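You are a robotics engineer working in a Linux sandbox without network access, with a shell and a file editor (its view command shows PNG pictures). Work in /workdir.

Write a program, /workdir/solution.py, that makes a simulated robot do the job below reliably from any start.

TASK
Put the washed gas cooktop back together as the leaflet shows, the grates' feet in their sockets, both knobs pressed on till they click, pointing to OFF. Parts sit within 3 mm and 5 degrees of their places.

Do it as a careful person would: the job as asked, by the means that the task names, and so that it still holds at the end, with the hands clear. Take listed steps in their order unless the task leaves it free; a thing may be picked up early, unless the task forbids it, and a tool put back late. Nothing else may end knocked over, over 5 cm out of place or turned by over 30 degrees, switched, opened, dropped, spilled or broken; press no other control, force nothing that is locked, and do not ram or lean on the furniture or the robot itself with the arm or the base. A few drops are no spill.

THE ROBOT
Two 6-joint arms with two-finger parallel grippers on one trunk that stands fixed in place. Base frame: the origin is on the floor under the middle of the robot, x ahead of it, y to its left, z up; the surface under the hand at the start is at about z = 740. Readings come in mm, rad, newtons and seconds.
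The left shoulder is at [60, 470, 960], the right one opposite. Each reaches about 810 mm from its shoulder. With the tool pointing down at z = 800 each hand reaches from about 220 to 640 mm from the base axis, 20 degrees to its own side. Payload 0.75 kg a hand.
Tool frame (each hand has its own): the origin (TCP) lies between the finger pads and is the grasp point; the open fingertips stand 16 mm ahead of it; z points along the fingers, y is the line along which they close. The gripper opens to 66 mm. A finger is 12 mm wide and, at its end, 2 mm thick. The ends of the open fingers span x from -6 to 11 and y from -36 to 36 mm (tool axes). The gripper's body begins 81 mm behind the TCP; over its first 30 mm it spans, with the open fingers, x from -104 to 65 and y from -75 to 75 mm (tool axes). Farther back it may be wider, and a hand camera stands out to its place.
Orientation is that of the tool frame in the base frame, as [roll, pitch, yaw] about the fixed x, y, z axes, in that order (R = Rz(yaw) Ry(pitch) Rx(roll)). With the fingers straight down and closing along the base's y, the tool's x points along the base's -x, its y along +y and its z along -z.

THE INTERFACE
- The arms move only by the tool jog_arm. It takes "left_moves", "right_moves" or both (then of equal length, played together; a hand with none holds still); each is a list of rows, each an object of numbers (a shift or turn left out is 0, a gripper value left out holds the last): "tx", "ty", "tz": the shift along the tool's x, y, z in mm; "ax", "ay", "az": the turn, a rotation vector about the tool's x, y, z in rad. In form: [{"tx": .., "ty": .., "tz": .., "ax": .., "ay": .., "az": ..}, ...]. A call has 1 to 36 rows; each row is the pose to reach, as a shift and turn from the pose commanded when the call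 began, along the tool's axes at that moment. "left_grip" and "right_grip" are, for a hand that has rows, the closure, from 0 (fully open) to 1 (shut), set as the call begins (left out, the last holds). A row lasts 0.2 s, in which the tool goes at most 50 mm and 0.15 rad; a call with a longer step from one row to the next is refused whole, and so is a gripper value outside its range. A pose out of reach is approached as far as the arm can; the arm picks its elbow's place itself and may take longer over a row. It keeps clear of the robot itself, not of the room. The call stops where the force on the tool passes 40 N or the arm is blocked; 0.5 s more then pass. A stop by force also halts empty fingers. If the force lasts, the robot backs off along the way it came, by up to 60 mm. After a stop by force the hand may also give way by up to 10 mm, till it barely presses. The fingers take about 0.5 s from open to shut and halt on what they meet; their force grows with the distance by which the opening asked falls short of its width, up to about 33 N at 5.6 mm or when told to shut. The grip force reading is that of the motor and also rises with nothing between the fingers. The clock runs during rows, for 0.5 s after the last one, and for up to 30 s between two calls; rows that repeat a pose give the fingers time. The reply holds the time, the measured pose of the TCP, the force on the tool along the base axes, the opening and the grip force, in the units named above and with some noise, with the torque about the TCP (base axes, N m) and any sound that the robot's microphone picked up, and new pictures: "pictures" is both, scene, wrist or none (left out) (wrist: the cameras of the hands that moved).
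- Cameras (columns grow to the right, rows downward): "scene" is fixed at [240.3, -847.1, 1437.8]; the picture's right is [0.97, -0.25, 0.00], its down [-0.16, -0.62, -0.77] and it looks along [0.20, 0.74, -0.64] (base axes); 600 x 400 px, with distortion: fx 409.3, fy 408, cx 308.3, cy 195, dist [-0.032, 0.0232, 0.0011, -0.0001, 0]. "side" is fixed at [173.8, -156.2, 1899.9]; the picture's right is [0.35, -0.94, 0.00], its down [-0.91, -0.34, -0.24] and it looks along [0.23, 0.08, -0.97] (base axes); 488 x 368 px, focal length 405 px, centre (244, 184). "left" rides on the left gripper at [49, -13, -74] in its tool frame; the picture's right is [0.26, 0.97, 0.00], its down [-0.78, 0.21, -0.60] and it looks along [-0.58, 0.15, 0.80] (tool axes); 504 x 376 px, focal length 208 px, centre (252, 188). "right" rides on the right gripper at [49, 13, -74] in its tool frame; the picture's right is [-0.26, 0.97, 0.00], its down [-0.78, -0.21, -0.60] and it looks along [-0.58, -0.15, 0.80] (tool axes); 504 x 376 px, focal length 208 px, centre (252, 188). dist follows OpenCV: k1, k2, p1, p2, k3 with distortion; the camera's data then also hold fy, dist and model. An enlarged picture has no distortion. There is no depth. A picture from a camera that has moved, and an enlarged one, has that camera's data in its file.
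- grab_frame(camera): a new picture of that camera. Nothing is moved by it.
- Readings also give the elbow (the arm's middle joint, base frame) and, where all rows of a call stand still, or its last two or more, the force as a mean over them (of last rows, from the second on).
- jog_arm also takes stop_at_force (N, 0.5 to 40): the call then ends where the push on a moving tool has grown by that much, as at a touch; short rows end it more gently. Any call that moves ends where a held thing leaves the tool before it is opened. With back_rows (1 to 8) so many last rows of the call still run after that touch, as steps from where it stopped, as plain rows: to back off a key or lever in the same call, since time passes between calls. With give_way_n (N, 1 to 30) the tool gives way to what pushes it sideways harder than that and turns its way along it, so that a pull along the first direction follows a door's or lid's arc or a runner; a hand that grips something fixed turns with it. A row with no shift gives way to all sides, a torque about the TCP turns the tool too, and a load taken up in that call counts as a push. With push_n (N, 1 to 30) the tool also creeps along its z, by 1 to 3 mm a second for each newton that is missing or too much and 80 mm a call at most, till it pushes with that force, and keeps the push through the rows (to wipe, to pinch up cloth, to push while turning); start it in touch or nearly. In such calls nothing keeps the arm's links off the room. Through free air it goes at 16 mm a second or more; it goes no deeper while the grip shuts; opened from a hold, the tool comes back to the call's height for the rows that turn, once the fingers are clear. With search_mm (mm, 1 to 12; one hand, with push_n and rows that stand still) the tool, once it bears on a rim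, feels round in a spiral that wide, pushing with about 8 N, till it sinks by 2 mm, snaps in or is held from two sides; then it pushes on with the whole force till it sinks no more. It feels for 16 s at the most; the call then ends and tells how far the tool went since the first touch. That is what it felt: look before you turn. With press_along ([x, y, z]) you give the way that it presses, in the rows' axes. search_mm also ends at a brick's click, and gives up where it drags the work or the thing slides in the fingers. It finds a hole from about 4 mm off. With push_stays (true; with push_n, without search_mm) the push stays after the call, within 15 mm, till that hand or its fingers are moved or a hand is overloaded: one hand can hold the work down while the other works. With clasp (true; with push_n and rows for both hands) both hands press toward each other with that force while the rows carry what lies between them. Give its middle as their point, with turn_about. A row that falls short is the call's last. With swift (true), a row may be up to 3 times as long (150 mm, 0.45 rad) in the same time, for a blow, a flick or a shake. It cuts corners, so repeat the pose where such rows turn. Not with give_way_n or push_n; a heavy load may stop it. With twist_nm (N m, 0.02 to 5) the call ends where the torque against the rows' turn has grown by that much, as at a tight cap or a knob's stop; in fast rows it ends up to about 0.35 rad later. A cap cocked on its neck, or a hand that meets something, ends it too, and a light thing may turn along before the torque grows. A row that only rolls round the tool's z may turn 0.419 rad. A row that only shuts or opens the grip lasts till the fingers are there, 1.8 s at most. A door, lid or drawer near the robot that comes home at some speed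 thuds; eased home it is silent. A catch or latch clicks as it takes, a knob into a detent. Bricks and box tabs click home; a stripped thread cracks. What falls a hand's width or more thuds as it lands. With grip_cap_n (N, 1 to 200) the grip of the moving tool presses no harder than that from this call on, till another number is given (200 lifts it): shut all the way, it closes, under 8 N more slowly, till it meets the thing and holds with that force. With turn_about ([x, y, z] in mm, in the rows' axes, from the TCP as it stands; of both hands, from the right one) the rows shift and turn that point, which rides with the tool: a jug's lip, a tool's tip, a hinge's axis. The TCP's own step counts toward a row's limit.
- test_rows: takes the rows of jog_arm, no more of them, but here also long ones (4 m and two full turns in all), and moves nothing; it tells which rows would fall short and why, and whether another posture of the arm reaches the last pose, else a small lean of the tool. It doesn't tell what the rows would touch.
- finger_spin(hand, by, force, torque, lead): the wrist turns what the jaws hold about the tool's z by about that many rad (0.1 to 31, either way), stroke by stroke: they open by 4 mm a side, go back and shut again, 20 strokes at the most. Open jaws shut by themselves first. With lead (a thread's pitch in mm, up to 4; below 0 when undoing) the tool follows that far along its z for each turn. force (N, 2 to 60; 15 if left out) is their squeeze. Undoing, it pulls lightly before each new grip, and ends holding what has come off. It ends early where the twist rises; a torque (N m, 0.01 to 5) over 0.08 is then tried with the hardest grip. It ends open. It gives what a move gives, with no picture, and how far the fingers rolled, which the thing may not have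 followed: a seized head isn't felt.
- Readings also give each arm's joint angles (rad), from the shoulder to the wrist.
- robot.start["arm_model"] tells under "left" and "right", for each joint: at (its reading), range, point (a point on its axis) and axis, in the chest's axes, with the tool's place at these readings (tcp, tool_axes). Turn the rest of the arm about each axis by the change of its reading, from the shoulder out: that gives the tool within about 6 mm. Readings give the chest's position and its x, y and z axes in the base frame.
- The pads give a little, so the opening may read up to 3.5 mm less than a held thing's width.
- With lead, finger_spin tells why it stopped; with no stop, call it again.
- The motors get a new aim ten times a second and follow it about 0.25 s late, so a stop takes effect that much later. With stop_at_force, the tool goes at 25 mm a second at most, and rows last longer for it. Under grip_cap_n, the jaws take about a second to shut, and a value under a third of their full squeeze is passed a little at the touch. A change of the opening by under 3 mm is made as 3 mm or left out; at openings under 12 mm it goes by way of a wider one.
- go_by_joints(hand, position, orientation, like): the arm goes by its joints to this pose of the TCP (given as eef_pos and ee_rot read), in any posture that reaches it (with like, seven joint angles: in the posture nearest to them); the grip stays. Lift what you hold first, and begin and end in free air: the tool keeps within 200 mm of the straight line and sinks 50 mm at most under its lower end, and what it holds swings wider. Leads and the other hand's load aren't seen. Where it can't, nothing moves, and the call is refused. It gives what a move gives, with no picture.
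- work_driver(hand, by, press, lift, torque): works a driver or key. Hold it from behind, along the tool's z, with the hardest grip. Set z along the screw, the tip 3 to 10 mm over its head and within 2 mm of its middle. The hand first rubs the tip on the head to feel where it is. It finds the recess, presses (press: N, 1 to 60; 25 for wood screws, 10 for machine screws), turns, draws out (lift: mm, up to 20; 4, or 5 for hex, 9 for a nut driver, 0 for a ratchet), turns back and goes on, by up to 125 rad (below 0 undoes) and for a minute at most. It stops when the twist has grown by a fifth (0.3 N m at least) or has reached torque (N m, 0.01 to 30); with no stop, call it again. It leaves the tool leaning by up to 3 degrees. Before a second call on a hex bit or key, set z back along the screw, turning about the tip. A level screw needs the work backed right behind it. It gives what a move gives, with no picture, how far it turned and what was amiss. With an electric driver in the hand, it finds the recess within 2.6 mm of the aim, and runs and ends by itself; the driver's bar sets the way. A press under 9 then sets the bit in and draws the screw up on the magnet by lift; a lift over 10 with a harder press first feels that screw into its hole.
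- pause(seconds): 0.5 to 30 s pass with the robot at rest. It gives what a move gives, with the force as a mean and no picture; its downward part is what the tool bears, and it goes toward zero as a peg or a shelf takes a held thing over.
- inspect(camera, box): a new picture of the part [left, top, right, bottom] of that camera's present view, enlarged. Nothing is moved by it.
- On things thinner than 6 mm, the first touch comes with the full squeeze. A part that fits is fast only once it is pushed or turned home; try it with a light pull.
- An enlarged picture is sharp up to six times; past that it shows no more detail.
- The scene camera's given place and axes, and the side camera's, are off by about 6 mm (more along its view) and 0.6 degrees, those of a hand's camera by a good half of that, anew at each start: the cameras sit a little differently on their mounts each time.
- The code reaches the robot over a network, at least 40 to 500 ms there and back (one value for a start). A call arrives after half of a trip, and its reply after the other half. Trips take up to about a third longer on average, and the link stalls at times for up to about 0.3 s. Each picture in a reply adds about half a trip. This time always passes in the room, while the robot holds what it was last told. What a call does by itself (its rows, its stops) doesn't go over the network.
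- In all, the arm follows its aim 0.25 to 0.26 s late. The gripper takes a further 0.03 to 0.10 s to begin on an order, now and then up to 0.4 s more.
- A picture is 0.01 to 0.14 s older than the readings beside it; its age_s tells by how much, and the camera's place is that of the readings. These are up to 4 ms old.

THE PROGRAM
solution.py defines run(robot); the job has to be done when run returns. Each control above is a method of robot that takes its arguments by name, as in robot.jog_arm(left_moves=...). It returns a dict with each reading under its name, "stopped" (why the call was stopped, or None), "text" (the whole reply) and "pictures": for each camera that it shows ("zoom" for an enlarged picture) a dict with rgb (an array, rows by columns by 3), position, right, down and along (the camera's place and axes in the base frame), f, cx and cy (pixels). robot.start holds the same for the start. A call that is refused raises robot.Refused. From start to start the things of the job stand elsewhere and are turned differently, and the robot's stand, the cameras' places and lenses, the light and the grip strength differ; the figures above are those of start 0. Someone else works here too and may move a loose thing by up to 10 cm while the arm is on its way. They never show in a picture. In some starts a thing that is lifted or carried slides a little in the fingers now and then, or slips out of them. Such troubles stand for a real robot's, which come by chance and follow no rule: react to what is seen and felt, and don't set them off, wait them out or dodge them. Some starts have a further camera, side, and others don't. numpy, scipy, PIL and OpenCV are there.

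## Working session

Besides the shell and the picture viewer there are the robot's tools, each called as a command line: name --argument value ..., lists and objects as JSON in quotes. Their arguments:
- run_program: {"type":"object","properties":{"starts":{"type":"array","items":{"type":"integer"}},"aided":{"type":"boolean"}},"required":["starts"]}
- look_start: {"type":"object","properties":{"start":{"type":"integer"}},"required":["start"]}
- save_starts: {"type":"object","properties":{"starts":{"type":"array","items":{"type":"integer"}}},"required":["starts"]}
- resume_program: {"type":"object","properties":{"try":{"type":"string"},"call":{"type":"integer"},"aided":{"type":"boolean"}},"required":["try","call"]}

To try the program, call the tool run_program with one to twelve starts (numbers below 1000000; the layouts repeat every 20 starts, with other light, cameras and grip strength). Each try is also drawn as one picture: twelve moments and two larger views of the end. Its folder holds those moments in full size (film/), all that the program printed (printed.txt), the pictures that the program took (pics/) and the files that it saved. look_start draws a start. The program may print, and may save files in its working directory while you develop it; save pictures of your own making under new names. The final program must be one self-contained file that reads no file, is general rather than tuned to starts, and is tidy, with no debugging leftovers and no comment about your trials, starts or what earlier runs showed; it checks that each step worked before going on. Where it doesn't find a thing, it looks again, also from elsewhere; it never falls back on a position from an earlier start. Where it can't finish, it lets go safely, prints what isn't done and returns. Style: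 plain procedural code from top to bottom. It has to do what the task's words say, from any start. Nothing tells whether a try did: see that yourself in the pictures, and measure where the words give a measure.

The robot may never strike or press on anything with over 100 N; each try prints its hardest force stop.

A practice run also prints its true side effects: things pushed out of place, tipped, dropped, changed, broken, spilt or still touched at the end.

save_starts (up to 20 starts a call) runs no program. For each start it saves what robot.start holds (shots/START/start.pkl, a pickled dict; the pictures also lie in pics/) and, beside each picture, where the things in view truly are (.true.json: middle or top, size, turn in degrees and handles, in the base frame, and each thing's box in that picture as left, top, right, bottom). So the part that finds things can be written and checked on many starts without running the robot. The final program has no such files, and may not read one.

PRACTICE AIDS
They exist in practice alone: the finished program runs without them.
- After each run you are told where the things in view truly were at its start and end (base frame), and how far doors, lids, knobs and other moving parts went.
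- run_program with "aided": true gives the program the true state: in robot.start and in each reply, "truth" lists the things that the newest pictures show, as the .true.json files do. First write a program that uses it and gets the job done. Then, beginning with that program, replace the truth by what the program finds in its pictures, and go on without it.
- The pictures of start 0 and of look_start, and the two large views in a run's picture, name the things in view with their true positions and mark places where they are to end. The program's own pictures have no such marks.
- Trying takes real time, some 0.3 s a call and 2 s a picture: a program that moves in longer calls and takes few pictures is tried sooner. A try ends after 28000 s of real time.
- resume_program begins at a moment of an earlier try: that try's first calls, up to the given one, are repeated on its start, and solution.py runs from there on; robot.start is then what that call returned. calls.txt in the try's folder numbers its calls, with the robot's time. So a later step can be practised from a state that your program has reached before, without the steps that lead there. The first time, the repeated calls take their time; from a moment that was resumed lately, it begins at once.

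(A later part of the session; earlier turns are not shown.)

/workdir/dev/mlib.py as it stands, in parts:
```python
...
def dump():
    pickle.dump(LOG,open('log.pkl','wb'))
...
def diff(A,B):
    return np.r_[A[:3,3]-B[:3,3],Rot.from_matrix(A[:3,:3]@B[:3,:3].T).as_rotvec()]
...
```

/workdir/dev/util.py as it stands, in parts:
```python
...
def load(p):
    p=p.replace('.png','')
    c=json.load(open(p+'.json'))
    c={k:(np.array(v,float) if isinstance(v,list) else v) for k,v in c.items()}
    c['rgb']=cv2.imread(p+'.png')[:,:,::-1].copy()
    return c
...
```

```bash
cd /workdir; mkdir -p dev/old; cp dev/c1.py dev/c3.py dev/old/
cat > dev/c1.py <<'EOF'
"""Puts the washed two-burner gas cooktop back together, in the leaflet's order.

Both arms first calibrate themselves on the cooktop with their hand cameras. Each
part is then found, gripped, measured in the fingers, steered onto its place and
checked there. Lengths are in mm, angles in rad, poses are 4 x 4 matrices.
"""
import cv2
import numpy as np
from numpy.linalg import inv, norm
from scipy.ndimage import map_coordinates
from scipy.optimize import least_squares
from scipy.spatial.transform import Rotation


class Trouble(Exception):
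    """A step did not work."""


# ---------------------------------------------------------------- poses


def frame(rot=np.eye(3), at=(0, 0, 0)):
    pose = np.eye(4)
    pose[:3, :3], pose[:3, 3] = rot, at
    return pose


def shift(x=0, y=0, z=0):
    return frame(at=(x, y, z))


def turn(x=0, y=0, z=0):
    return frame(cv2.Rodrigues(np.array([x, y, z], float))[0])


def to_step(pose):
    return np.r_[pose[:3, 3], Rotation.from_matrix(pose[:3, :3]).as_rotvec()]


def nudged(pose, step):
    """The pose shifted and turned in place, along the base axes."""
    return frame(turn(*step[3:])[:3, :3] @ pose[:3, :3], pose[:3, 3] + step[:3])


def gap(a, b):
    """The step, along the base axes, that leads from pose b to pose a."""
    return to_step(frame(a[:3, :3] @ b[:3, :3].T, a[:3, 3] - b[:3, 3]))


def moved(pose, points):
    return np.asarray(points, float) @ pose[:3, :3].T + pose[:3, 3]


def heading_of(pose):
    return np.arctan2(pose[1, 0], pose[0, 0])


def lean_of(pose):
    return np.arccos(np.clip(pose[2, 2], -1, 1))


def tool_at(at, heading, lean):
    """The tool pointing down, leaning forward along the heading, its camera behind."""
    return shift(*at) @ turn(z=heading) @ turn(y=np.pi - lean)


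def wrap(angle, period=2 * np.pi):
    return (angle + period / 2) % period - period / 2
EOF
cat > dev/c2.py <<'EOF'


# ---------------------------------------------------------------- arms

JOINTS = [0, 1, 3, 4, 5, 6]
AXES = (2, 1, 1, 2, 1, 2)
WAIST, SHOULDER, ELBOW, TWIST, WRIST, ROLL = range(6)
ROW_KEYS = ("tx", "ty", "tz", "ax", "ay", "az")
OPEN = 66.0
STRETCH = 596.0
RISING_LAG = np.array([-3, 4, 0, -3, -3, -3]) / 1e3
FALLING_LAG = np.array([3, 34, 10, 3, 4, 3]) / 1e3
LAG_SPREAD = np.array([4, 20, 15, 40, 25, 25]) / 1e3


def new_arm(robot, name):
    """An arm's record. Its joint angles are counted so that both arms are alike."""
    model, side = robot.start["arm_model"][name], 1 if name == "left" else -1
    chain = np.array([model["point"][1], model["point"][3], model["point"][5], model["tcp"]])
    upper, forearm, hand = norm(np.diff(chain, axis=0), axis=1)
    crook = np.arccos((chain[1, 2] - chain[0, 2]) / upper) - model["at"][1]
    lens = np.array([[0.256 * side, 0.9667, 0], [-0.7759, 0.2055 * side, -0.5964],
                     [-0.5765, 0.1527 * side, 0.8027]])
    mount = frame(Rotation.from_matrix(lens.T).as_matrix(), (48.7, -12.9 * side, -73.7))
    arm = dict(
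        robot=robot, name=name, side=side, links=(0, upper, forearm, 0, hand, 0),
        shoulder=chain[0] + [0, 0, round(robot.start["chest position"][2], -1)],
        signs=np.array([-side, 1, 1, -side, 1, -side]), zero=np.array([0, crook, -crook, 0, 0, 0]),
        told_mount=mount, mount=mount, offset=np.zeros(6), held=None, anchored=False,
        rising=RISING_LAG.copy(), falling=FALLING_LAG.copy())
    limits = np.array(model["range"])[JOINTS].T + arm["zero"]
    arm["lowest"], arm["highest"] = limits[0] + 0.03, limits[1] - 0.03
    read(arm, robot.start)
    arm["aim"] = arm["q"].copy()
    return arm


def forward(arm, q):
    """The tool's pose and the Jacobian at these joint angles."""
    pose, axes, points = shift(*arm["shoulder"]), [], []
    for axis, angle, length in zip(AXES, q, arm["links"]):
        axes.append(pose[:3, axis])
        points.append(pose[:3, 3])
        pose = pose @ turn(*np.eye(3)[axis] * angle) @ shift(z=length)
    return pose, np.vstack([np.cross(axes, pose[:3, 3] - points).T, np.transpose(axes)])


def joints_for(arm, pose):
    """The joint angles for a pose, elbow up and wrist bent down; a stretched arm if it is too far."""
    _, upper, forearm, _, hand, _ = arm["links"]
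    wrist = pose[:3, 3] - hand * pose[:3, 2] - arm["shoulder"]
    waist = np.arctan2(wrist[1], wrist[0])
    elbow = np.arccos(np.clip((wrist @ wrist - upper ** 2 - forearm ** 2) / (2 * upper * forearm), -1, 1))
    shoulder = (np.arctan2(norm(wrist[:2]), wrist[2])
                - np.arctan2(forearm * np.sin(elbow), upper + forearm * np.cos(elbow)))
    rest = ((turn(z=waist) @ turn(y=shoulder + elbow)).T @ pose)[:3, :3]
    return np.array([waist, shoulder, elbow, np.arctan2(rest[1, 2], rest[0, 2]), lean_of(rest),
                     np.arctan2(rest[2, 1], -rest[2, 0])])


def note_pose(arm, told, q):
    """Keeps the joint angles near q that give the pose which the robot tells."""
    scale = np.array([1, 1, 1, 200, 200, 200])
    for _ in range(2):
        now, jac = forward(arm, q)
        jac = jac * scale[:, None]
        q = q + np.linalg.solve(jac.T @ jac + 900 * np.eye(6), jac.T @ (gap(told, now) * scale))
    arm["q"] = q


def read(arm, reply):
    name = arm["name"]
    told = frame(Rotation.from_euler("xyz", reply[name + "_ee_rot"]).as_matrix(), reply[name + "_eef_pos"])
    note_pose(arm, told, np.array(reply[name + "_joint angles"])[JOINTS] * arm["signs"] + arm["zero"])
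    arm["opening"] = reply[name + "_opening"]
    arm["force"] = np.array(reply[name + "_wrist_force"])
    return reply


def tool_pose(arm):
    """Where the tool truly is, by the calibration."""
    return forward(arm, arm["q"] + arm["offset"])[0]


def anchor(arm):
    """In free air: gives the arm an absolute aim, so that later rows count from a known pose."""
    pose = forward(arm, arm["aim"])[0]
    like = np.insert((arm["aim"] - arm["zero"]) * arm["signs"], 2, 0)
    read(arm, arm["robot"].go_by_joints(
        hand=arm["name"], position=pose[:3, 3].tolist(), like=like.tolist(),
        orientation=Rotation.from_matrix(pose[:3, :3]).as_euler("xyz").tolist()))
    arm["anchored"] = True


def send(arm, aims, grip=None, **options):
    """Plays these joint aims, one a row, and returns the last reply."""
    name = arm["name"]
    if grip is not None:
        options[name + "_grip"] = float(grip)
    for first in range(0, len(aims), 36):
        part = aims[first:first + 36]
        back = inv(forward(arm, arm["aim"])[0])
        rows = [dict(zip(ROW_KEYS, to_step(back @ forward(arm, q)[0]).tolist())) for q in part]
        reply = read(arm, arm["robot"].jog_arm(**{name + "_moves": rows}, **options))
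        arm["aim"] = (arm["q"] if reply["stopped"] else part[-1]).copy()
        if reply["stopped"]:
            arm["anchored"] = False
            break
    return reply


def steps_between(arm, first, last, pace):
    """Joint aims from first to last, at most pace mm a row."""
    probes = [forward(arm, first + (last - first) * k / 2)[0] for k in range(3)]
    steps = np.array([gap(a, b) for a, b in zip(probes, probes[1:])])
    rows = 2 * max(norm(steps[:, :3], axis=1).max() / pace, norm(steps[:, 3:], axis=1).max() / 0.13)
    return list(np.linspace(first, last, int(rows) + 2)[1:])


def drive(arm, path, pace=40, free=True, **options):
    """Goes through these true joint angles, leading each joint by what its friction costs.

    In free air, what each joint fell short by is kept for the next move.
    """
    aims, start, q, aim, way = [], arm["q"], arm["q"], arm["aim"], np.zeros(6)
    for goal in path:
        goal = goal - arm["offset"]
        now = np.sign(goal - q) * (abs(goal - q) > 4e-4)
        new = np.where(now == 0, aim, goal - np.where(now > 0, arm["rising"], arm["falling"]))
        aims += steps_between(arm, aim, new, pace)
        q, aim, way = np.where(now == 0, q, goal), new, np.where(now == 0, way, now)
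    reply = send(arm, aims + aims[-1:], **options)
    if free and not reply["stopped"]:
        lag = arm["q"] - arm["aim"]
        change = (lag - np.where(way > 0, arm["rising"], arm["falling"])) * (way != 0)
        far = abs(arm["q"] - start) > 0.03
        for name, sign, usual in (("rising", 1, RISING_LAG), ("falling", -1, FALLING_LAG)):
            arm[name] = np.clip(arm[name] + change * (far | (way == sign)), usual - LAG_SPREAD, usual + LAG_SPREAD)
    return reply


def to_polar(arm, pose):
    """A pose as the wrist's bearing, radius and height and the tool's heading, roll and lean."""
    wrist = pose[:3, 3] - arm["links"][WRIST] * pose[:3, 2] - arm["shoulder"]
    bearing = np.arctan2(wrist[1], wrist[0])
    upright = turn(z=-bearing) @ pose @ turn(y=np.pi)
    return np.r_[bearing, norm(wrist[:2]), wrist[2], Rotation.from_matrix(upright[:3, :3]).as_euler("ZXY")]


def from_polar(arm, polar):
    rot = Rotation.from_euler("ZXY", polar[3:]).as_matrix()
    return (shift(*arm["shoulder"]) @ turn(z=polar[0]) @ frame(rot, (polar[1], 0, polar[2]))
            @ turn(y=np.pi) @ shift(z=arm["links"][WRIST]))


def glide(arm, *goals, pace=20, **options):
    """Takes the tool through these poses, swinging about the shoulder."""
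    last, path = to_polar(arm, tool_pose(arm)), []
    for goal in goals:
        polar = to_polar(arm, goal)
        count = int(norm((polar - last) * [last[1] + 100, 1, 1, 180, 180, 180]) / pace) + 1
        path += [joints_for(arm, from_polar(arm, p)) for p in np.linspace(last, polar, count + 1)[1:]]
        last = polar
    return drive(arm, path, pace=min(45, pace + 20), **options)


def raised(arm, pose, height, radius=STRETCH):
    """The pose lifted, and drawn in towards the shoulder as far as that needs."""
    polar = to_polar(arm, shift(z=height) @ pose)
    polar[1] = min(polar[1], radius, np.sqrt(STRETCH ** 2 - polar[2] ** 2))
    return from_polar(arm, polar)


def settle(arm, goal, point=(0, 0, 0), within=0.5, height=1.2, tries=8):
    """Works a point of the tool onto its place in the goal pose. Returns what is left.

    The last millimetres are made with the wrist, which sticks least.
    """
    for attempt in range(tries + 1):
        q = arm["q"] + arm["offset"]
        now, jac = forward(arm, q)
        error = gap(goal @ shift(*point), now @ shift(*point))
        off, leaning = norm(error[:2]), norm(error[3:5]) > 0.02
        if attempt == tries or (off < within and abs(error[2]) < height and abs(error[5]) < 0.006 and not leaning):
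            return error
        jac[:3] += np.cross(jac[3:].T, now[:3, :3] @ point).T
        if off > 3 or leaning or error[2] > height:
            scale, damping = [1, 1, 1, 120, 120, 120], [30, 30, 30, 5, 5, 5]
        elif error[2] < -height:
            scale, damping = [1, 1, 1, 20, 20, 100], [1e5, 30, 1e5, 5, 5, 5]
        else:
            scale, damping = [1, 1, 0, 10, 10, 100], [1e5, 1e5, 1e5, 5, 5, 5]
        jac *= np.c_[scale]
        drive(arm, [q + np.linalg.solve(jac.T @ jac + np.diag(np.square(damping)), jac.T @ (error * scale))])


def set_grip(arm, opening, rows=4, **options):
    return send(arm, [arm["aim"]] * rows, grip=1 - opening / OPEN, **options)
EOF
cat > dev/e6.py <<'EOF'


import pickle
np.set_printoptions(precision=2,suppress=True,linewidth=200)
LOG=[]
def run(robot):
    arms=[new_arm(robot,h) for h in('left','right')]
    rng=np.random.default_rng(0)
    s0=globals()['send']
    def s(arm,aims,*x,**k):
        r=s0(arm,aims,*x,**k);h=arm['name']
        if r['stopped']: print('STOP',r['stopped'])
        LOG.append(dict(h=h,aims=aims,q=arm['q'],f=r[h+'_wrist_force'],t=r[h+'_torque'],keys=list(r)));return r
    globals()['send']=s
    for a in arms:
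        print(gap(tool_pose(a),frame(Rotation.from_euler('xyz',robot.start[a['name']+'_ee_rot']).as_matrix(),robot.start[a['name']+'_eef_pos']))*[1,1,1,1e3,1e3,1e3],a['links'],a['zero'][1])
        glide(a,tool_at((300,a['side']*480,1100),0,0),pace=35);anchor(a);print((a['q']-a['aim'])*1e3)
    for a in arms:
      m=np.array([1,a['side'],1])
      for p,psi,th in (([560,110,900],-36,20),([590,10,900],-41,39),([350,300,850],-30,10),([330,50,850],-80,35),([540,150,900],0,25)):
        for k in range(2):
            G=tool_at(np.array(p)*m+rng.normal(size=3)*3,np.radians(psi)*a['side'],np.radians(th))
            glide(a,raised(a,G,70),shift(z=30)@G,pace=30)
            ea=gap(shift(z=30)@G,tool_pose(a))[:3]
            glide(a,shift(z=6)@G,pace=8);e0=gap(shift(z=6)@G,tool_pose(a))[:3]
            n=len(LOG);e=settle(a,shift(z=4)@G);n1=len(LOG)-n
            glide(a,nudged(tool_pose(a),np.r_[e[:2],e[2]-4,0,0,0]),pace=4);e1=gap(G,tool_pose(a))[:3]
            print(p,ea,e0,n1,e[:3],np.degrees(norm(e[3:])).round(2),'|',e1)
        print('   ',a['q'],a['rising']*1e3,a['falling']*1e3)
        glide(a,raised(a,G,90))
      glide(a,tool_at((300,a['side']*480,1100),0,0),pace=35)
    pickle.dump(LOG,open('log.pkl','wb'))
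EOF
cat dev/c1.py dev/c2.py dev/e6.py > solution.py; python3 -c "
import solution as S,pickle,numpy as np
class R: start=pickle.load(open('shots/0/start.pkl','rb'))
for h in('left','right'):
    a=S.new_arm(R,h);T=S.tool_pose(a);print(a['q'],S.joints_for(a,T),a['lowest'],a['highest']);print(S.gap(S.from_polar(a,S.to_polar(a,T)),T),S.to_polar(a,T))
    q=np.array([.3,.8,1.,.5,.7,-1.]);print(S.joints_for(a,S.forward(a,q)[0]))
"
```

```text
[-0.92  0.54  1.05  0.    1.56 -0.92] [-0.92  0.54  1.05  0.    1.56 -0.92] [-3.02 -1.59 -0.13 -3.02 -1.8  -3.02] [3.02 1.39 2.88 3.02 2.17 3.02]
[ 0.  0.  0.  0. -0.  0.] [ -0.92 457.91 255.2    0.92   0.01   0.01]
[ 0.3  0.8  1.   0.5  0.7 -1. ]
[ 0.68  0.21  1.38 -0.    1.56  0.68] [ 0.68  0.21  1.38 -0.    1.56  0.68] [-3.02 -1.59 -0.13 -3.02 -1.8  -3.02] [3.02 1.39 2.88 3.02 2.17 3.02]
[ 0.  0.  0.  0. -0.  0.] [  0.68 364.46 293.1   -0.68  -0.01   0.01]
[ 0.3  0.8  1.   0.5  0.7 -1. ]
```

run_program --starts '[0]' --aided true

```text
start 0: the program ran to its end; ended at 293 s after 201 calls; force stops 0; side effects: none; picture: runs/009_start0/film.png
truly, at the start (base frame, mm): gas cooktop middle [512.0, -2.0, 782.0], turned -89.0 degrees; drip bowl middle [353.0, 293.0, 750.0], turned 105.0 degrees; large burner head middle [318.0, -143.0, 753.0], turned 168.0 degrees; large burner cap middle [293.0, 59.0, 747.0], turned 57.0 degrees; pan grate middle [652.0, 339.0, 768.0], turned 66.0 degrees; drip bowl middle [374.0, -361.0, 750.0], turned -105.0 degrees; small burner head middle [328.0, 161.0, 753.0], turned -77.0 degrees; small burner cap middle [249.0, -58.0, 747.0], turned 134.0 degrees; pan grate middle [615.0, -345.0, 768.0], turned 165.0 degrees; burner knob middle [520.0, 501.0, 753.0],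 turned 80.0 degrees; burner knob middle [420.0, -483.0, 753.0], turned 20.0 degrees
truly, at the end (base frame, mm): gas cooktop middle [512.0, -2.0, 782.0], turned -89.0 degrees; drip bowl middle [353.0, 293.0, 750.0], turned 105.0 degrees; large burner head middle [318.0, -143.0, 753.0], turned 168.0 degrees; large burner cap middle [293.0, 59.0, 747.0], turned 57.0 degrees; pan grate middle [652.0, 339.0, 768.0], turned 66.0 degrees; drip bowl middle [374.0, -361.0, 750.0], turned -105.0 degrees; small burner head middle [328.0, 161.0, 753.0], turned -77.0 degrees; small burner cap middle [249.0, -58.0, 747.0], turned 134.0 degrees; pan grate middle [615.0, -345.0, 768.0], turned 165.0 degrees; burner knob middle [520.0, 501.0, 753.0], turned 80.0 degrees; burner knob middle [420.0, -483.0, 753.0], turned 20.0 degrees
300, 850] [ 0.7  -0.03  0.35] [-1.1   0.17 -0.85] 3 [-0.3  -0.03  1.15] 0.35 | [ 2.2  -0.23  0.85]
    [-0.54  0.28  2.06  0.01  0.63 -0.02] [-2.08  0.12  2.99  0.16 -5.16 -2.2 ] [ 0.09 34.66  6.36  1.07 -2.94 -2.46]
[330, 50, 850] [-2.27 -2.27  3.51] [ 0.83  2.23 -1.59] 4 [0.33 0.04 0.7 ] 0.19 | [-0.17 -0.87  0.91]
[330, 50, 850] [ 1.7   1.71 -1.55] [-0.8   0.01  0.85] 8 [-0.7   2.81 -3.25] 1.29 | [ 0.1   2.51 -2.85]
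    [-0.88  0.6   1.68 -0.82  0.42  1.16] [ -0.21   4.01  -1.23 -32.42  -0.73   5.37] [  3.38  39.54  12.76  -2.8    5.82 -14.4 ]
[540, 150, 900] [1.31 0.38 0.27] [-0.09  1.88  1.37] 8 [-0.39 -1.52  0.07] 0.6 | [-1.59  0.28 -4.53]
[540, 150, 900] [-0.87  2.63 -0.34] [ 0.13 -1.27 -1.74] 8 [-1.06  0.23 -0.44] 0.22 | [-0.27  0.83 -0.64]
    [-0.69  0.81  1.06  0.34  0.95 -0.84] [-2.57 11.34 -6.84 -0.37 -0.51 -3.68] [-0.64 42.51  6.72  3.12  6.45 -2.72]
[560, 110, 900] [ 2.67 -1.83 13.72] [-0.13  1.87  5.62] 8 [-0.63 -0.73 -2.68] 0.66 | [0.87 0.27 1.62]
[560, 110, 900] [-2.87 -1.05  1.77] [-0.68 -1.36  3.27] 8 [-1.18 -1.06 -4.54] 0.54 | [ 0.42 -0.06  0.56]
    [ 0.62  0.97  0.76  0.    1.06 -0.01] [ -2.38  17.02 -10.7   -3.94   1.05   4.08] [ 3.48 54.    5.92  1.65  9.62 -1.21]
[590, 10, 900] [2.32 1.1  6.35] [-0.26 -0.29 -1.85] 5 [ 0.23 -0.2  -0.05] 0.22 | [ 0.43 -0.4   3.85]
[590, 10, 900] [-0.22  0.62 -1.16] [ 0.16  0.71 -2.76] 8 [-0.62 -0.97 -4.16] 0.15 | [-1.13 -0.29 -5.66]
    [ 0.7   1.14  0.5   0.01  0.81 -0.02] [-0.68 17.44 -9.9  -4.7   7.68 -1.13] [ 1.66 51.1  25.    2.4  12.71  2.28]
[350, 300, 850] [-0.96  1.44 -4.31] [ 1.34 -0.96 -0.01] 8 [3.24 0.14 1.69] 0.65 | [ 1.54 -0.06  0.69]
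[350, 300, 850] [-0.34 -2.23 -1.22] [0.46 0.97 0.08] 4 [0.26 0.27 0.48] 0.38 | [2.26 1.37 2.18]
    [ 0.55  0.27  2.05 -0.01  0.65  0.04] [-0.89 -0.3   5.94 -1.29 -4.71  7.3 ] [ 3.84 37.47 10.76 -1.24 -5.68  1.44]
[330, 50, 850] [-2.19 -0.26  2.47] [ 1.81 -0.66 -1.63] 2 [-0.2   0.05  0.47] 0.77 | [ 1.9   1.04 -0.13]
[330, 50, 850] [ 1.68 -0.72  1.46] [ 0.67 -0.41 -0.63] 3 [-0.43 -0.13 -0.24] 0.44 | [ 0.27 -1.42  1.16]
    [ 0.9   0.59  1.71  0.8   0.39 -1.18] [  1.     4.95  -0.51   1.69   4.12 -13.68] [ 2.85 41.05  1.14  7.08 -0.38  2.35]
[540, 150, 900] [-3.57 -0.82 -4.61] [ 0.13  2.49 -1.71] 8 [-1.07 -0.42 -3.01] 0.65 | [ 4.23 -0.51  4.09]
[540, 150, 900] [ 1.49 -1.75 -0.89] [-1.11 -1.65  0.01] 5 [0.39 0.05 0.21] 0.09 | [1.69 2.25 0.71]
    [ 0.67  0.81  1.08 -0.34  0.94  0.83] [-0.66  4.99  5.44  1.39  1.52  1.66] [ 2.29 51.77 14.73 -1.77 -0.21 -4.18]
```

```bash
cd /workdir; head -5 runs/009_start0/printed.txt; python3 -c "
import pickle,numpy as np
np.set_printoptions(precision=1,suppress=True,linewidth=220,formatter={'float':lambda x:'%6.1f'%x})
L=pickle.load(open('runs/009_start0/log.pkl','rb'))
print(L[3]['keys'])
for i in list(range(3,36))+list(range(88,110)):
    a,b=L[i-1],L[i]
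    print('%3d %2d'%(i,len(b['aims'])),'da',np.clip((b['aims'][-1]-a['aims'][-1])*1e3,-99,99),'dq',np.clip((b['q']-a['q'])*1e3,-99,99),'lag',(b['q']-b['aims'][-1])*1e3)
"
```

```text
[-0.    0.   -0.   -0.01 -0.01 -0.  ] (0, np.float64(305.866392400342), np.float64(299.97796585749427), 0, np.float64(199.7202293209178), 0) 0.1959151758557945
[ 3.52 12.64  4.02 -3.58 -4.36  4.25]
[ 0.  0.  0. -0.  0. -0.] (0, np.float64(305.8747619533197), np.float64(300.0264321689007), 0, np.float64(199.71131665481553), 0) 0.19600677206770867
[-5.17 19.6  -2.21  1.3  -0.2  -3.  ]
[560, 110, 900] [ 4.88  3.1  15.22] [-2.03 -3.4   6.92] 8 [-0.72 -3.9   3.62] 0.53 | [ 0.68 -0.3   1.12]
['stopped', 'text', 'time', 'left_eef_pos', 'left_ee_rot', 'left_wrist_force', 'left_torque', 'left_opening', 'left_grasp_force', 'left_joint angles', 'left_elbow', 'right_eef_pos', 'right_ee_rot', 'right_wrist_force', 'right_torque', 'right_opening', 'right_grasp_force', 'right_joint angles', 'right_elbow', "left joints allow a turn about the tool's z of", 'chest position', 'chest axes', 'truth', 'pictures']
  3  3 da [  14.0  -46.6   67.7   16.7  -86.1   36.3] dq [   8.9   -3.5   64.3   21.7  -84.0   31.5] lag [  -7.8   55.2   -8.6    5.1    8.1  -11.6]
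  4  2 da [  -0.0   -9.3    4.9  -24.9   -5.0   -7.3] dq [   1.3  -11.4    6.4  -24.3   -8.7    1.1] lag [  -6.5   53.1   -7.0    5.8    4.4   -3.3]
  5  2 da [   0.0    0.0    0.0   -2.5    5.7   -1.5] dq [   2.0   -6.0   11.0   -5.5   -2.0   -1.1] lag [  -4.4   47.2    3.9    2.8   -3.3   -2.9]
  6  2 da [   0.0    0.0    0.0   -4.2  -14.9   11.7] dq [   1.9    0.7   -1.7   -6.7   -9.9   13.4] lag [  -2.6   47.9    2.2    0.3    1.7   -1.1]
  7  2 da [   0.0    0.0    0.0   -4.1    9.7   -5.7] dq [   0.4   -0.4   -0.6    0.6   13.9   -6.5] lag [  -2.1   47.5    1.6    5.0    6.0   -2.0]
  8  2 da [   0.0    0.0    0.0   -6.1   -4.2    0.0] dq [   0.1   -1.1    0.2  -11.4   -1.9    2.6] lag [  -2.0   46.3    1.8   -0.3    8.2    0.6]
  9  2 da [   0.0   37.1    0.0    4.5   -7.2    0.2] dq [   4.0    1.3   -2.4    0.9   -8.9    2.5] lag [   2.0   10.6   -0.7   -3.9    6.5    2.9]
 10  2 da [   0.0    2.8    0.0  -13.4    5.0    5.4] dq [   0.4    1.2    3.0   -7.0   -3.1    0.9] lag [   2.4    9.1    2.3    2.5   -1.5   -1.5]
 11  2 da [  -5.9    2.7   -5.0   34.5   10.7  -18.6] dq [  -3.4    6.0   -1.9   27.8   13.6   -8.0] lag [   4.8   12.4    5.3   -4.2    1.4    9.0]
 12  3 da [  -6.5    8.3  -14.0    2.5    5.8   -7.3] dq [  -6.7    6.4   -7.1    2.2    1.6   -6.4] lag [   4.7   10.5   12.3   -4.6   -2.8   10.0]
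 13  8 da [  -0.8  -17.7  -47.2   -7.6   64.9   -2.1] dq [  -5.8  -18.1  -52.5   -0.6   67.6  -15.6] lag [  -0.4   10.1    7.1    2.4   -0.1   -3.5]
 14  4 da [  10.8   11.9   45.1    0.0  -64.1   11.7] dq [   6.2   11.4   35.4   -2.3  -57.8    9.8] lag [  -4.9    9.6   -2.6    0.1    6.2   -5.4]
 15  2 da [   0.0    8.4    0.0   -5.8   12.5    6.3] dq [   3.1    8.8   10.2   -9.0    4.1   12.6] lag [  -1.8   10.1    7.5   -3.1   -2.2    0.8]
 16  2 da [  -6.1  -49.4   12.5   12.1  -23.0   -4.0] dq [  -0.7  -10.4   12.7   12.2  -25.3   -2.5] lag [   3.5   49.1    7.6   -3.0   -4.6    2.4]
 17  2 da [   0.0    0.0    0.0  -15.0    0.0    0.0] dq [  -1.6   -0.2   -1.2   -7.1    5.4    0.9] lag [   1.9   48.9    6.5    4.9    0.9    3.3]
 18  2 da [   0.0    0.0    0.0   -2.3    1.1   -2.4] dq [  -0.5   -2.0    1.6   -6.2    2.5   -1.3] lag [   1.4   46.8    8.1    1.1    2.2    4.4]
 19  2 da [   0.0    0.0    0.0    9.5   -8.1   -2.7] dq [  -0.2   -1.1    1.0    6.1   -5.9   -1.2] lag [   1.2   45.7    9.1   -2.4    4.4    5.9]
 20  2 da [   0.0    0.0    0.0    0.0   -3.1   -2.0] dq [   0.2   -1.0    0.7   -1.2   -1.6    0.7] lag [   1.4   44.7    9.7   -3.6    6.0    8.6]
 21  2 da [   0.0   37.2    0.0   -0.3   -2.7   -2.4] dq [  -0.1    1.1   -2.6    4.8   -6.7  -10.7] lag [   1.3    8.6    7.2    1.4    2.0    0.3]
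 22  2 da [   0.0    2.7    0.0   -3.1   11.0    7.6] dq [  -0.4    7.6   -4.0   -4.1   15.4    6.2] lag [   0.9   13.6    3.1    0.5    6.5   -1.2]
 23  2 da [   6.4    6.0  -17.2    0.0    3.4    0.7] dq [   2.6    7.4  -17.6    0.1    5.2    2.4] lag [  -2.9   15.0    2.7    0.6    8.2    0.5]
 24  6 da [ -10.4   -3.8  -99.0    5.7   99.0   -3.2] dq [ -11.1  -19.6  -99.0    9.5   99.0  -10.6] lag [  -3.7   -0.8   37.6    4.5  -17.4   -6.9]
 25  7 da [ -76.4   99.0   -0.5   -5.6  -99.0    8.9] dq [ -70.6   99.0  -36.8  -13.2  -99.0   13.9] lag [   2.1    9.5    1.3   -3.1   -1.5   -1.8]
 26  5 da [  -3.1   -1.0   75.8   -4.5  -85.6    3.1] dq [  -4.0    3.7   72.7    0.6  -81.5    0.3] lag [   1.2   14.2   -1.8    1.9    2.6   -4.6]
 27  2 da [   0.0    0.0    0.0    6.9   -2.2    1.1] dq [   0.0    1.9    1.7    1.5    4.4    5.3] lag [   1.3   16.1   -0.1   -3.5    9.2   -0.4]
 28  2 da [   1.9  -42.2    5.0    1.0  -11.9    4.1] dq [   0.1    0.5   -0.6    5.9  -13.1    0.6] lag [  -0.6   58.8   -5.7    1.3    8.1   -3.9]
 29  2 da [   0.8    0.1    3.7   -0.4    8.5   -3.0] dq [   2.6   -5.4   14.3   -8.6   -5.7    5.0] lag [   1.2   53.3    4.9   -6.9   -6.1    4.2]
 30  2 da [  -1.7   -1.5   -8.9   -4.6    2.7   -7.9] dq [  -0.9   -1.8   -0.4   -0.2    9.2  -12.3] lag [   2.1   52.9   13.4   -2.5    0.4   -0.3]
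 31  2 da [  -0.9    0.0   -5.1    3.9  -14.2    4.5] dq [  -0.2   -1.1   -6.3    2.3   -8.6    7.6] lag [   2.8   51.9   12.2   -4.2    6.0    2.9]
 32  2 da [   0.0   39.6    0.0    0.9    8.4    1.4] dq [  -0.9    5.7  -14.8    6.6   12.1   -3.0] lag [   1.9   17.9   -2.6    1.5    9.7   -1.5]
 33  2 da [   0.0    2.5    0.0   -4.1    5.9   -0.7] dq [  -0.0    1.1   -1.5    0.0    0.4   -0.0] lag [   1.9   16.5   -4.1    5.7    4.2   -0.9]
 34  2 da [   0.0    2.0    0.0   -4.0    6.9   -0.7] dq [  -0.1    2.7   -2.3  -11.2   12.6   -1.0] lag [   1.8   17.2   -6.4   -1.5    9.9   -1.1]
 35  3 da [   2.8    5.7   -9.5   -1.8   -3.5   -1.1] dq [   0.4    4.2    0.7    1.7   -3.8    2.3] lag [  -0.5   15.7    3.8    2.0    9.6    2.4]
 88  2 da [   0.0    0.0    0.0   -1.1   -7.7   -1.1] dq [   0.3    0.9   -1.1   -1.9    1.5    1.4] lag [   1.4    5.0   14.8    0.9   -1.1    0.7]
 89  2 da [  -6.0    2.7  -10.1   27.7   17.0   -8.2] dq [  -4.8    6.7  -15.7   20.3   23.6   -5.6] lag [   2.5    9.0    9.2   -6.5    5.5    3.3]
 90  3 da [  -2.8    6.6   -0.4    2.8   -0.6   -6.4] dq [  -3.6    0.5    0.8   11.5  -10.3  -14.8] lag [   1.8    2.9   10.5    2.2   -4.3   -5.1]
 91  7 da [  -7.9  -44.6  -21.0  -20.5   64.4   26.0] dq [  -9.8  -37.4  -34.8  -23.9   69.2   31.0] lag [  -0.1   10.1   -3.3   -1.2    0.5   -0.1]
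 92  5 da [   6.0   15.8   56.3   17.0  -66.8  -30.0] dq [   3.5   11.1   58.3   16.1  -64.1  -27.7] lag [  -2.6    5.5   -1.3   -2.0    3.3    2.2]
 93  2 da [   0.0    6.8    0.0   -6.9   -7.0    0.0] dq [   0.2    4.1    8.9   -2.4  -15.5   -3.9] lag [  -2.3    2.7    7.6    2.6   -5.2   -1.6]
 94  2 da [   0.0    0.0    0.0    0.0   -3.3   -4.8] dq [  -0.4   -0.3    1.3   -1.1    0.7   -7.3] lag [  -2.8    2.4    8.9    1.5   -1.2   -4.1]
 95  2 da [  -4.0    2.1    3.7    9.2   -8.5   -3.4] dq [  -0.9    6.2    0.0    5.7   -9.5   -3.9] lag [   0.4    6.5    5.2   -2.1   -2.2   -4.6]
 96  2 da [  -0.5  -45.2   -8.0    0.0   15.5   10.3] dq [   0.6   -9.2    0.6    0.1   13.0   13.8] lag [   1.5   42.5   13.9   -2.0   -4.7   -1.1]
 97  2 da [   0.0    0.0    0.0   -6.0  -12.4   -2.8] dq [  -0.4    0.1   -1.6   -0.8    0.9   -0.4] lag [   1.1   42.6   12.3    3.1    8.7    1.3]
 98  2 da [   0.0    0.0    0.0    0.0   -7.4   -5.3] dq [  -0.1   -0.2   -1.3   -5.9  -14.0   -3.6] lag [   1.0   42.4   11.0   -2.8    2.1    2.9]
 99  2 da [   0.0   38.7    0.0    5.6   14.6   -1.4] dq [  -0.7    5.4    2.8    3.1    8.3   -7.4] lag [   0.3    9.1   13.8   -5.3   -4.2   -3.1]
100  2 da [   0.0    0.0   -8.4    3.7    7.1    5.9] dq [   0.4    3.5  -15.5    4.8   10.8    5.3] lag [   0.7   12.6    6.7   -4.2   -0.5   -3.7]
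101  3 da [  -1.8    4.9   21.0    3.7  -15.9   -7.5] dq [  -3.1    3.6    7.4    7.5   -8.9   -6.5] lag [  -0.6   11.3   -6.8   -0.4    6.4   -2.7]
102  7 da [   4.7  -94.6  -99.0  -53.9   99.0   97.4] dq [   1.2  -56.4  -99.0  -52.4   99.0   96.1] lag [  -4.2   49.6    3.7    1.2    6.3   -4.1]
103 17 da [  99.0  -99.0   99.0  -99.0   99.0   99.0] dq [  99.0  -99.0   99.0  -99.0   99.0   99.0] lag [ -10.5   25.0    5.6   -0.5  -15.6  -11.1]
104 17 da [  99.0   99.0  -99.0   -0.9  -99.0  -35.3] dq [  99.0   99.0  -99.0    1.7  -99.0  -23.7] lag [  -1.7   18.0  -22.9    2.1   17.5    0.5]
105  3 da [ -11.3  -42.8   56.4   -5.9  -79.5  -19.7] dq [  -4.1   -6.7   70.3  -12.2  -83.6  -13.1] lag [   5.4   54.1   -9.0   -4.3   13.5    7.1]
106  2 da [  -1.2   -4.6  -11.9   13.2   -1.4   -0.6] dq [  -5.2   -6.7    0.5   19.5   -8.7   -8.6] lag [   1.4   52.0    3.5    2.1    6.1   -0.9]
107  2 da [   0.0    0.0    0.0    7.7    4.6   -0.0] dq [  -0.3   -6.3    4.4    5.4    1.9   -2.0] lag [   1.1   45.7    7.9   -0.2    3.5   -2.9]
108  2 da [   0.0   32.8    0.0    3.3   -4.8    2.7] dq [  -0.2   -0.7   -0.3    1.9   -8.1    5.3] lag [   0.9   12.2    7.6   -1.6    0.2   -0.2]
109  2 da [   0.0    5.9    0.0    2.1    3.0   -2.3] dq [   0.5    1.3   -0.5   -1.0    1.2    2.8] lag [   1.4    7.6    7.1   -4.7   -1.7    4.9]
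```

```bash
cd /workdir; cat > dev/a1.py <<'EOF'
import sys;sys.path.insert(0,'.')
import solution as S,pickle,numpy as np
np.set_printoptions(precision=1,suppress=True,linewidth=220,formatter={'float':lambda x:'%6.2f'%x})
class R: start=pickle.load(open('shots/0/start.pkl','rb'))
A={h:S.new_arm(R,h) for h in('left','right')}
L=pickle.load(open('runs/009_start0/log.pkl','rb'))
T=[];D=[];E=[]
for l in L:
    P,J=S.forward(A[l['h']],l['q'])
    T.append(J[:3].T@l['f']/1000+J[3:].T@l['t']);D.append((l['q']-l['aims'][-1])*1e3)
    E.append(S.gap(P,S.forward(A[l['h']],l['aims'][-1])[0])*[1,1,1,1e3,1e3,1e3])
T=np.array(T);D=np.array(D)
for i in list(range(3,24))+list(range(88,102)): print('%3d'%i,len(L[i]['aims']),D[i],T[i],np.array(E[i]))
dT=np.diff(T,axis=0);dD=np.diff(D,axis=0);k=np.array([len(l['aims'])<4 for l in L[1:]])
for j in range(6):
    c=np.polyfit(dD[k,j],dT[k,j],1);print(j,c[0]*1e3,np.corrcoef(dD[k,j],dT[k,j])[0,1],dT[k,j].std())
EOF
python3 dev/a1.py
```

```text
  3 3 [ -7.80  55.17  -8.62   5.15   8.12 -11.59] [ -0.78  -0.21  -2.46  -0.28  -2.13  -0.07] [ -3.86  -2.02 -31.44  32.48  43.73   2.60]
  4 2 [ -6.48  53.12  -7.04   5.78   4.41  -3.26] [ -0.51  -1.03  -3.24  -0.06  -2.48   0.08] [ -2.81  -1.66 -30.53  33.03  38.46  -4.11]
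  5 2 [ -4.43  47.16   3.94   2.81  -3.33  -2.93] [ -0.39   1.17  -0.29  -0.07  -0.83   0.01] [ -3.00  -0.61 -30.29  29.14  37.92  -2.00]
  6 2 [ -2.55  47.86   2.20   0.31   1.75  -1.15] [  0.00  -0.19  -2.42  -0.00  -2.07  -0.01] [ -3.02   0.27 -30.57  29.92  42.31  -1.55]
  7 2 [ -2.13  47.46   1.60   4.96   5.99  -2.02] [  0.16   1.75   0.99   0.07   0.10  -0.02] [ -2.95   1.54 -30.32  35.31  42.48  -0.91]
  8 2 [ -2.02  46.34   1.78  -0.34   8.25   0.60] [ -0.55   0.65  -0.52  -0.12  -0.67   0.03] [ -3.77   1.06 -29.87  32.52  46.01  -2.73]
  9 2 [  1.98  10.58  -0.66  -3.91   6.54   2.95] [ -0.49  -0.52  -0.10  -0.11   0.19   0.00] [ -0.98   1.34  -6.75   7.15  15.03  -0.39]
 10 2 [  2.36   9.05   2.30   2.48  -1.54  -1.53] [  0.28  -0.33   0.67   0.14   0.71   0.06] [  0.54   1.94  -6.34   7.26   6.93   3.50]
 11 2 [  4.84  12.37   5.35  -4.25   1.36   9.02] [ -0.03  -0.08   0.78  -0.06   0.78  -0.04] [ -0.44   3.05  -9.67  10.17  16.17  -3.06]
 12 3 [  4.68  10.53  12.31  -4.56  -2.76   9.95] [ -0.12   2.13   3.60  -0.06   2.33   0.01] [ -1.09   3.36 -10.81  10.88  16.93  -4.08]
 13 8 [ -0.35  10.14   7.05   2.44  -0.09  -3.53] [ -0.15  -1.05  -1.47  -0.01  -0.86   0.01] [ -1.27   1.21  -8.84  11.06  13.10   2.81]
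 14 4 [ -4.89   9.65  -2.64   0.09   6.21  -5.42] [ -0.06  -1.33  -1.37  -0.06  -0.63  -0.02] [ -2.59  -1.85  -5.44   6.23  11.82   0.16]
 15 2 [ -1.82  10.10   7.51  -3.11  -2.24   0.85] [  0.18   0.84   2.18   0.09   1.60   0.01] [ -2.47  -0.29  -8.80   6.65  14.13  -2.19]
 16 2 [  3.53  49.07   7.64  -2.98  -4.56   2.39] [  0.06  -0.00  -2.38  -0.01  -2.12  -0.00] [ -1.26   2.95 -32.87  28.76  43.56   1.64]
 17 2 [  1.92  48.86   6.45   4.90   0.87   3.27] [ -0.17   1.62   0.59  -0.01  -0.23   0.03] [ -1.62   3.69 -32.68  37.74  42.02  -1.69]
 18 2 [  1.44  46.83   8.07   1.05   2.21   4.38] [ -0.49   0.64  -0.64  -0.09  -0.80   0.05] [ -2.61   3.20 -32.10  35.50  44.74  -2.78]
 19 2 [  1.20  45.74   9.07  -2.39   4.41   5.90] [  0.78   0.86   0.22   0.22  -0.12   0.02] [ -3.50   2.91 -32.03  34.47  48.12  -4.04]
 20 2 [  1.37  44.72   9.73  -3.61   5.96   8.63] [  0.11   0.63  -0.21   0.01  -0.40   0.01] [ -3.86   3.04 -31.78  35.00  49.17  -6.26]
 21 2 [  1.29   8.64   7.17   1.43   2.03   0.27] [  0.02  -1.35  -0.29  -0.02   0.39  -0.02] [ -1.34   2.26  -8.15  11.65  13.58   0.85]
 22 2 [  0.88  13.62   3.13   0.50   6.47  -1.17] [  0.19   1.60   3.18   0.03   2.18  -0.03] [ -1.77   2.05 -10.01  13.65  18.79   1.87]
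 23 2 [ -2.88  15.00   2.74   0.62   8.24   0.50] [ -0.38   0.97   2.88  -0.11   2.19   0.01] [ -3.34   0.32 -10.90  15.73  20.67  -3.49]
 88 2 [  1.36   5.02  14.79   0.86  -1.14   0.66] [  0.52   0.19   1.32   0.02   1.01   0.01] [ -2.63   3.20  -8.06  12.48  14.21   0.19]
 89 2 [  2.55   9.01   9.23  -6.49   5.47   3.27] [  0.14  -0.17   1.03  -0.11   0.94   0.01] [ -2.84   3.12  -9.13  11.53  21.87   3.07]
 90 3 [  1.76   2.89  10.46   2.23  -4.26  -5.10] [ -0.45  -1.43  -1.37   0.06  -0.46   0.01] [ -0.94   2.30  -5.02   5.03   6.15   4.38]
 91 7 [ -0.13  10.09  -3.30  -1.16   0.53  -0.05] [ -0.42  -1.62  -1.44   0.06  -0.44   0.02] [  0.17  -0.47  -4.71   3.76   6.34   0.32]
 92 5 [ -2.57   5.46  -1.28  -2.00   3.29   2.23] [ -0.10  -1.25  -1.20   0.10  -0.35  -0.02] [ -1.39  -1.01  -2.96   4.29   6.68  -3.00]
 93 2 [ -2.34   2.69   7.61   2.59  -5.22  -1.62] [  0.23  -1.34  -1.42   0.28  -0.48   0.00] [ -1.52  -0.22  -3.79   4.23   2.90  -3.22]
 94 2 [ -2.75   2.42   8.90   1.49  -1.16  -4.13] [ -0.37  -1.16  -0.60   0.02  -0.00   0.03] [ -2.53   0.27  -4.39   5.73   7.13   0.21]
 95 2 [  0.36   6.50   5.25  -2.08  -2.19  -4.61] [  0.11  -1.11  -0.60   0.09  -0.02  -0.03] [ -1.22   0.75  -5.56   2.45   8.91   4.45]
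 96 2 [  1.49  42.51  13.87  -2.02  -4.69  -1.14] [ -0.17   0.74  -1.04  -0.03  -1.15  -0.05] [ -3.29   3.16 -29.18  30.55  41.72   1.56]
 97 2 [  1.12  42.62  12.28   3.12   8.68   1.29] [  0.37   1.76   1.25  -0.05   0.38   0.01] [ -4.12   5.24 -29.31  43.43  46.45   1.85]
 98 2 [  1.00  42.42  10.97  -2.77   2.09   2.94] [  0.07   0.60  -0.53   0.10  -0.50   0.03] [ -3.70   3.32 -28.73  34.43  44.35  -0.25]
 99 2 [  0.31   9.13  13.76  -5.30  -4.22  -3.10] [  0.72   1.23   2.88  -0.16   1.72  -0.02] [ -3.18   1.57 -10.13   6.40  18.10   3.31]
100 2 [  0.68  12.59   6.72  -4.18  -0.51  -3.68] [  0.69  -0.31   1.80  -0.09   1.48  -0.06] [ -2.03   1.31  -9.82   7.19  17.15   4.99]
101 3 [ -0.64  11.34  -6.84  -0.37   6.45  -2.72] [  0.01  -1.84  -1.45   0.20  -0.45  -0.00] [ -0.10  -0.14  -4.47   5.76   7.99   3.99]
0 31.926709969584827 0.11839905476353173 0.492842559260653
1 23.462186170461116 0.3652040702685378 1.1958277190879412
2 55.05403988743217 0.17142485980081718 1.9344145417491654
3 2.1260064074431084 0.09276687255318845 0.13487162808923464
4 53.68043721495382 0.21735641372960773 1.3569420758330704
5 0.6667335699064117 0.09678715499765618 0.044383974283301285
```

```bash
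cd /workdir; cat > dev/e7.py <<'EOF'


import pickle
np.set_printoptions(precision=1,suppress=True,linewidth=220,formatter={'float':lambda x:'%6.1f'%x})
def run(robot):
    arms=[new_arm(robot,h) for h in('left','right')]
    for a in arms[::-1]:
        glide(a,tool_at((300,a['side']*480,1100),0,0),pace=35)
    anchor(a)
    glide(a,tool_at((560,110,1000),-.63,.35))
    glide(a,tool_at((560,110,900),-.63,.35))
    def step(tag,dq,n=1,hold=0):
        q0=a['q'].copy()
        send(a,list(np.linspace(a['aim'],a['aim']+np.array(dq)/1e3,n+1)[1:])+[a['aim']+np.array(dq)/1e3]*hold)
        print(tag,(a['q']-q0)*1e3,(a['q']-a['aim'])*1e3)
    for k in range(3): step('hold',np.zeros(6))
    for k in range(2): step('hold10',np.zeros(6),10)
    for k in range(14): step('q5+2',[0,0,0,0,2,0])
    for k in range(14): step('el-3',[0,1.5,-3,0,1.5,0])
    for k in range(2): step('hold',np.zeros(6))
    for k in range(14): step('w+1',[1,0,0,0,0,0])
    for k in range(8): step('sh+3',[0,3,0,0,0,0])
    for k in range(4):
        step('el+40',[0,-10,40,0,-30,0]);step('hold',np.zeros(6));step('hold10',np.zeros(6),10);step('tiny',[0,0,0,0,0,1])
        step('el-40',[0,10,-40,0,30,0],1+3*k);step('hold',np.zeros(6));step('tiny',[0,0,0,0,0,1])
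EOF
cat dev/c1.py dev/c2.py dev/e7.py > solution.py
```

```text
(no output)
```

run_program --starts '[0]' --aided true

```text
start 0: the program ran to its end; ended at 108 s after 90 calls; force stops 0; side effects: none; picture: runs/010_start0/film.png
truly, at the start (base frame, mm): gas cooktop middle [512.0, -2.0, 782.0], turned -89.0 degrees; drip bowl middle [353.0, 293.0, 750.0], turned 105.0 degrees; large burner head middle [318.0, -143.0, 753.0], turned 168.0 degrees; large burner cap middle [293.0, 59.0, 747.0], turned 57.0 degrees; pan grate middle [652.0, 339.0, 768.0], turned 66.0 degrees; drip bowl middle [374.0, -361.0, 750.0], turned -105.0 degrees; small burner head middle [328.0, 161.0, 753.0], turned -77.0 degrees; small burner cap middle [249.0, -58.0, 747.0], turned 134.0 degrees; pan grate middle [615.0, -345.0, 768.0], turned 165.0 degrees; burner knob middle [520.0, 501.0, 753.0], turned 80.0 degrees; burner knob middle [420.0, -483.0, 753.0], turned 20.0 degrees
truly, at the end (base frame, mm): gas cooktop middle [512.0, -2.0, 782.0], turned -89.0 degrees; drip bowl middle [353.0, 293.0, 750.0], turned 105.0 degrees; large burner head middle [318.0, -143.0, 753.0], turned 168.0 degrees; large burner cap middle [293.0, 59.0, 747.0], turned 57.0 degrees; pan grate middle [652.0, 339.0, 768.0], turned 66.0 degrees; drip bowl middle [374.0, -361.0, 750.0], turned -105.0 degrees; small burner head middle [328.0, 161.0, 753.0], turned -77.0 degrees; small burner cap middle [249.0, -58.0, 747.0], turned 134.0 degrees; pan grate middle [615.0, -345.0, 768.0], turned 165.0 degrees; burner knob middle [520.0, 501.0, 753.0], turned 80.0 degrees; burner knob middle [420.0, -483.0, 753.0], turned 20.0 degrees; leaflet middle [824.0, -2.0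, 873.0], turned -89.0 degrees
    1.3    0.5   -1.0] [  -1.9   12.2    7.4    1.5   -0.1   -2.8]
hold10 [   0.6    1.5    0.2   -0.1    0.3    0.6] [  -1.4   13.7    7.6    1.3    0.2   -2.1]
tiny [   0.0   -0.4    1.4   -0.0   -1.0    0.0] [  -1.3   13.3    9.0    1.3   -0.8   -3.1]
el-40 [   0.2   -0.4  -18.0   -0.2   18.4    0.6] [  -1.1    2.9   31.0    1.1  -12.5   -2.5]
hold [   0.2    0.7   -1.6   -0.1    0.9    0.2] [  -0.9    3.6   29.4    1.0  -11.5   -2.3]
tiny [   0.2   -1.0    1.4   -0.1   -0.5    0.2] [  -0.7    2.6   30.8    1.0  -12.0   -3.1]
el+40 [  -0.4    2.5    8.7    0.2  -13.2   -0.7] [  -1.2   15.1   -0.5    1.2    4.8   -3.8]
hold [   0.1   -0.8    3.2   -0.0   -2.4    0.1] [  -1.1   14.4    2.7    1.2    2.4   -3.8]
hold10 [   0.3   -0.3    3.2   -0.0   -0.9    0.3] [  -0.7   14.1    5.9    1.1    1.5   -3.4]
tiny [   0.0   -0.3    1.6   -0.0   -1.3    0.0] [  -0.7   13.8    7.5    1.1    0.3   -4.4]
el-40 [   0.4    0.1  -17.0   -0.3   17.9    0.8] [  -0.3    3.9   30.4    0.9  -11.8   -3.7]
hold [   0.1   -0.8    1.1   -0.1   -2.3    0.1] [  -0.3    3.1   31.5    0.8  -14.1   -3.6]
tiny [  -0.0    0.4   -1.5    0.0    1.0   -0.0] [  -0.3    3.5   30.1    0.8  -13.1   -4.6]
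el+40 [   0.0    0.7   23.7    0.3  -22.5   -0.4] [  -0.3   14.3   13.8    1.1   -5.6   -5.1]
hold [   0.0   -0.1    1.9    0.0   -1.8    0.0] [  -0.2   14.2   15.7    1.1   -7.4   -5.0]
hold10 [  -0.1    0.1    1.2    0.1    0.7   -0.1] [  -0.4   14.2   16.9    1.2   -6.6   -5.2]
tiny [  -0.1   -0.3    1.2   -0.0   -1.1    6.6] [  -0.4   14.0   18.1    1.2   -7.7    0.4]
el-40 [   0.8   -0.2  -24.7   -0.3   20.9    0.2] [   0.3    3.7   33.4    0.9  -16.8    0.6]
hold [   0.1    0.8   -2.2   -0.0    1.4    0.1] [   0.4    4.5   31.2    0.9  -15.5    0.7]
tiny [  -0.0    0.5   -1.3    0.0    0.8   -0.0] [   0.3    5.1   29.9    0.9  -14.7   -0.4]
el+40 [  -0.4    0.5   16.8   -0.7  -17.3    2.5] [  -0.1   15.6    6.7    0.2   -2.0    2.2]
hold [   0.0    1.3   -1.5    0.0    2.1    0.1] [  -0.1   16.9    5.2    0.2    0.2    2.2]
hold10 [   0.1   -0.9    5.0   -0.0   -4.1    0.1] [   0.1   16.0   10.2    0.2   -3.9    2.3]
tiny [   0.0   -0.8    6.9    0.4   -4.1   -1.2] [   0.1   15.2   17.1    0.6   -8.0    0.2]
el-40 [   0.1    0.7  -31.9   -0.4   29.1    0.7] [   0.3    5.9   25.3    0.2   -8.9    0.9]
hold [   0.1    0.5   -3.4   -0.1    1.9    0.2] [   0.4    6.4   21.8    0.2   -7.0    1.1]
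tiny [   0.1    0.9   -2.1   -0.0    1.2    0.1] [   0.4    7.3   19.7    0.1   -5.8    0.2]
```

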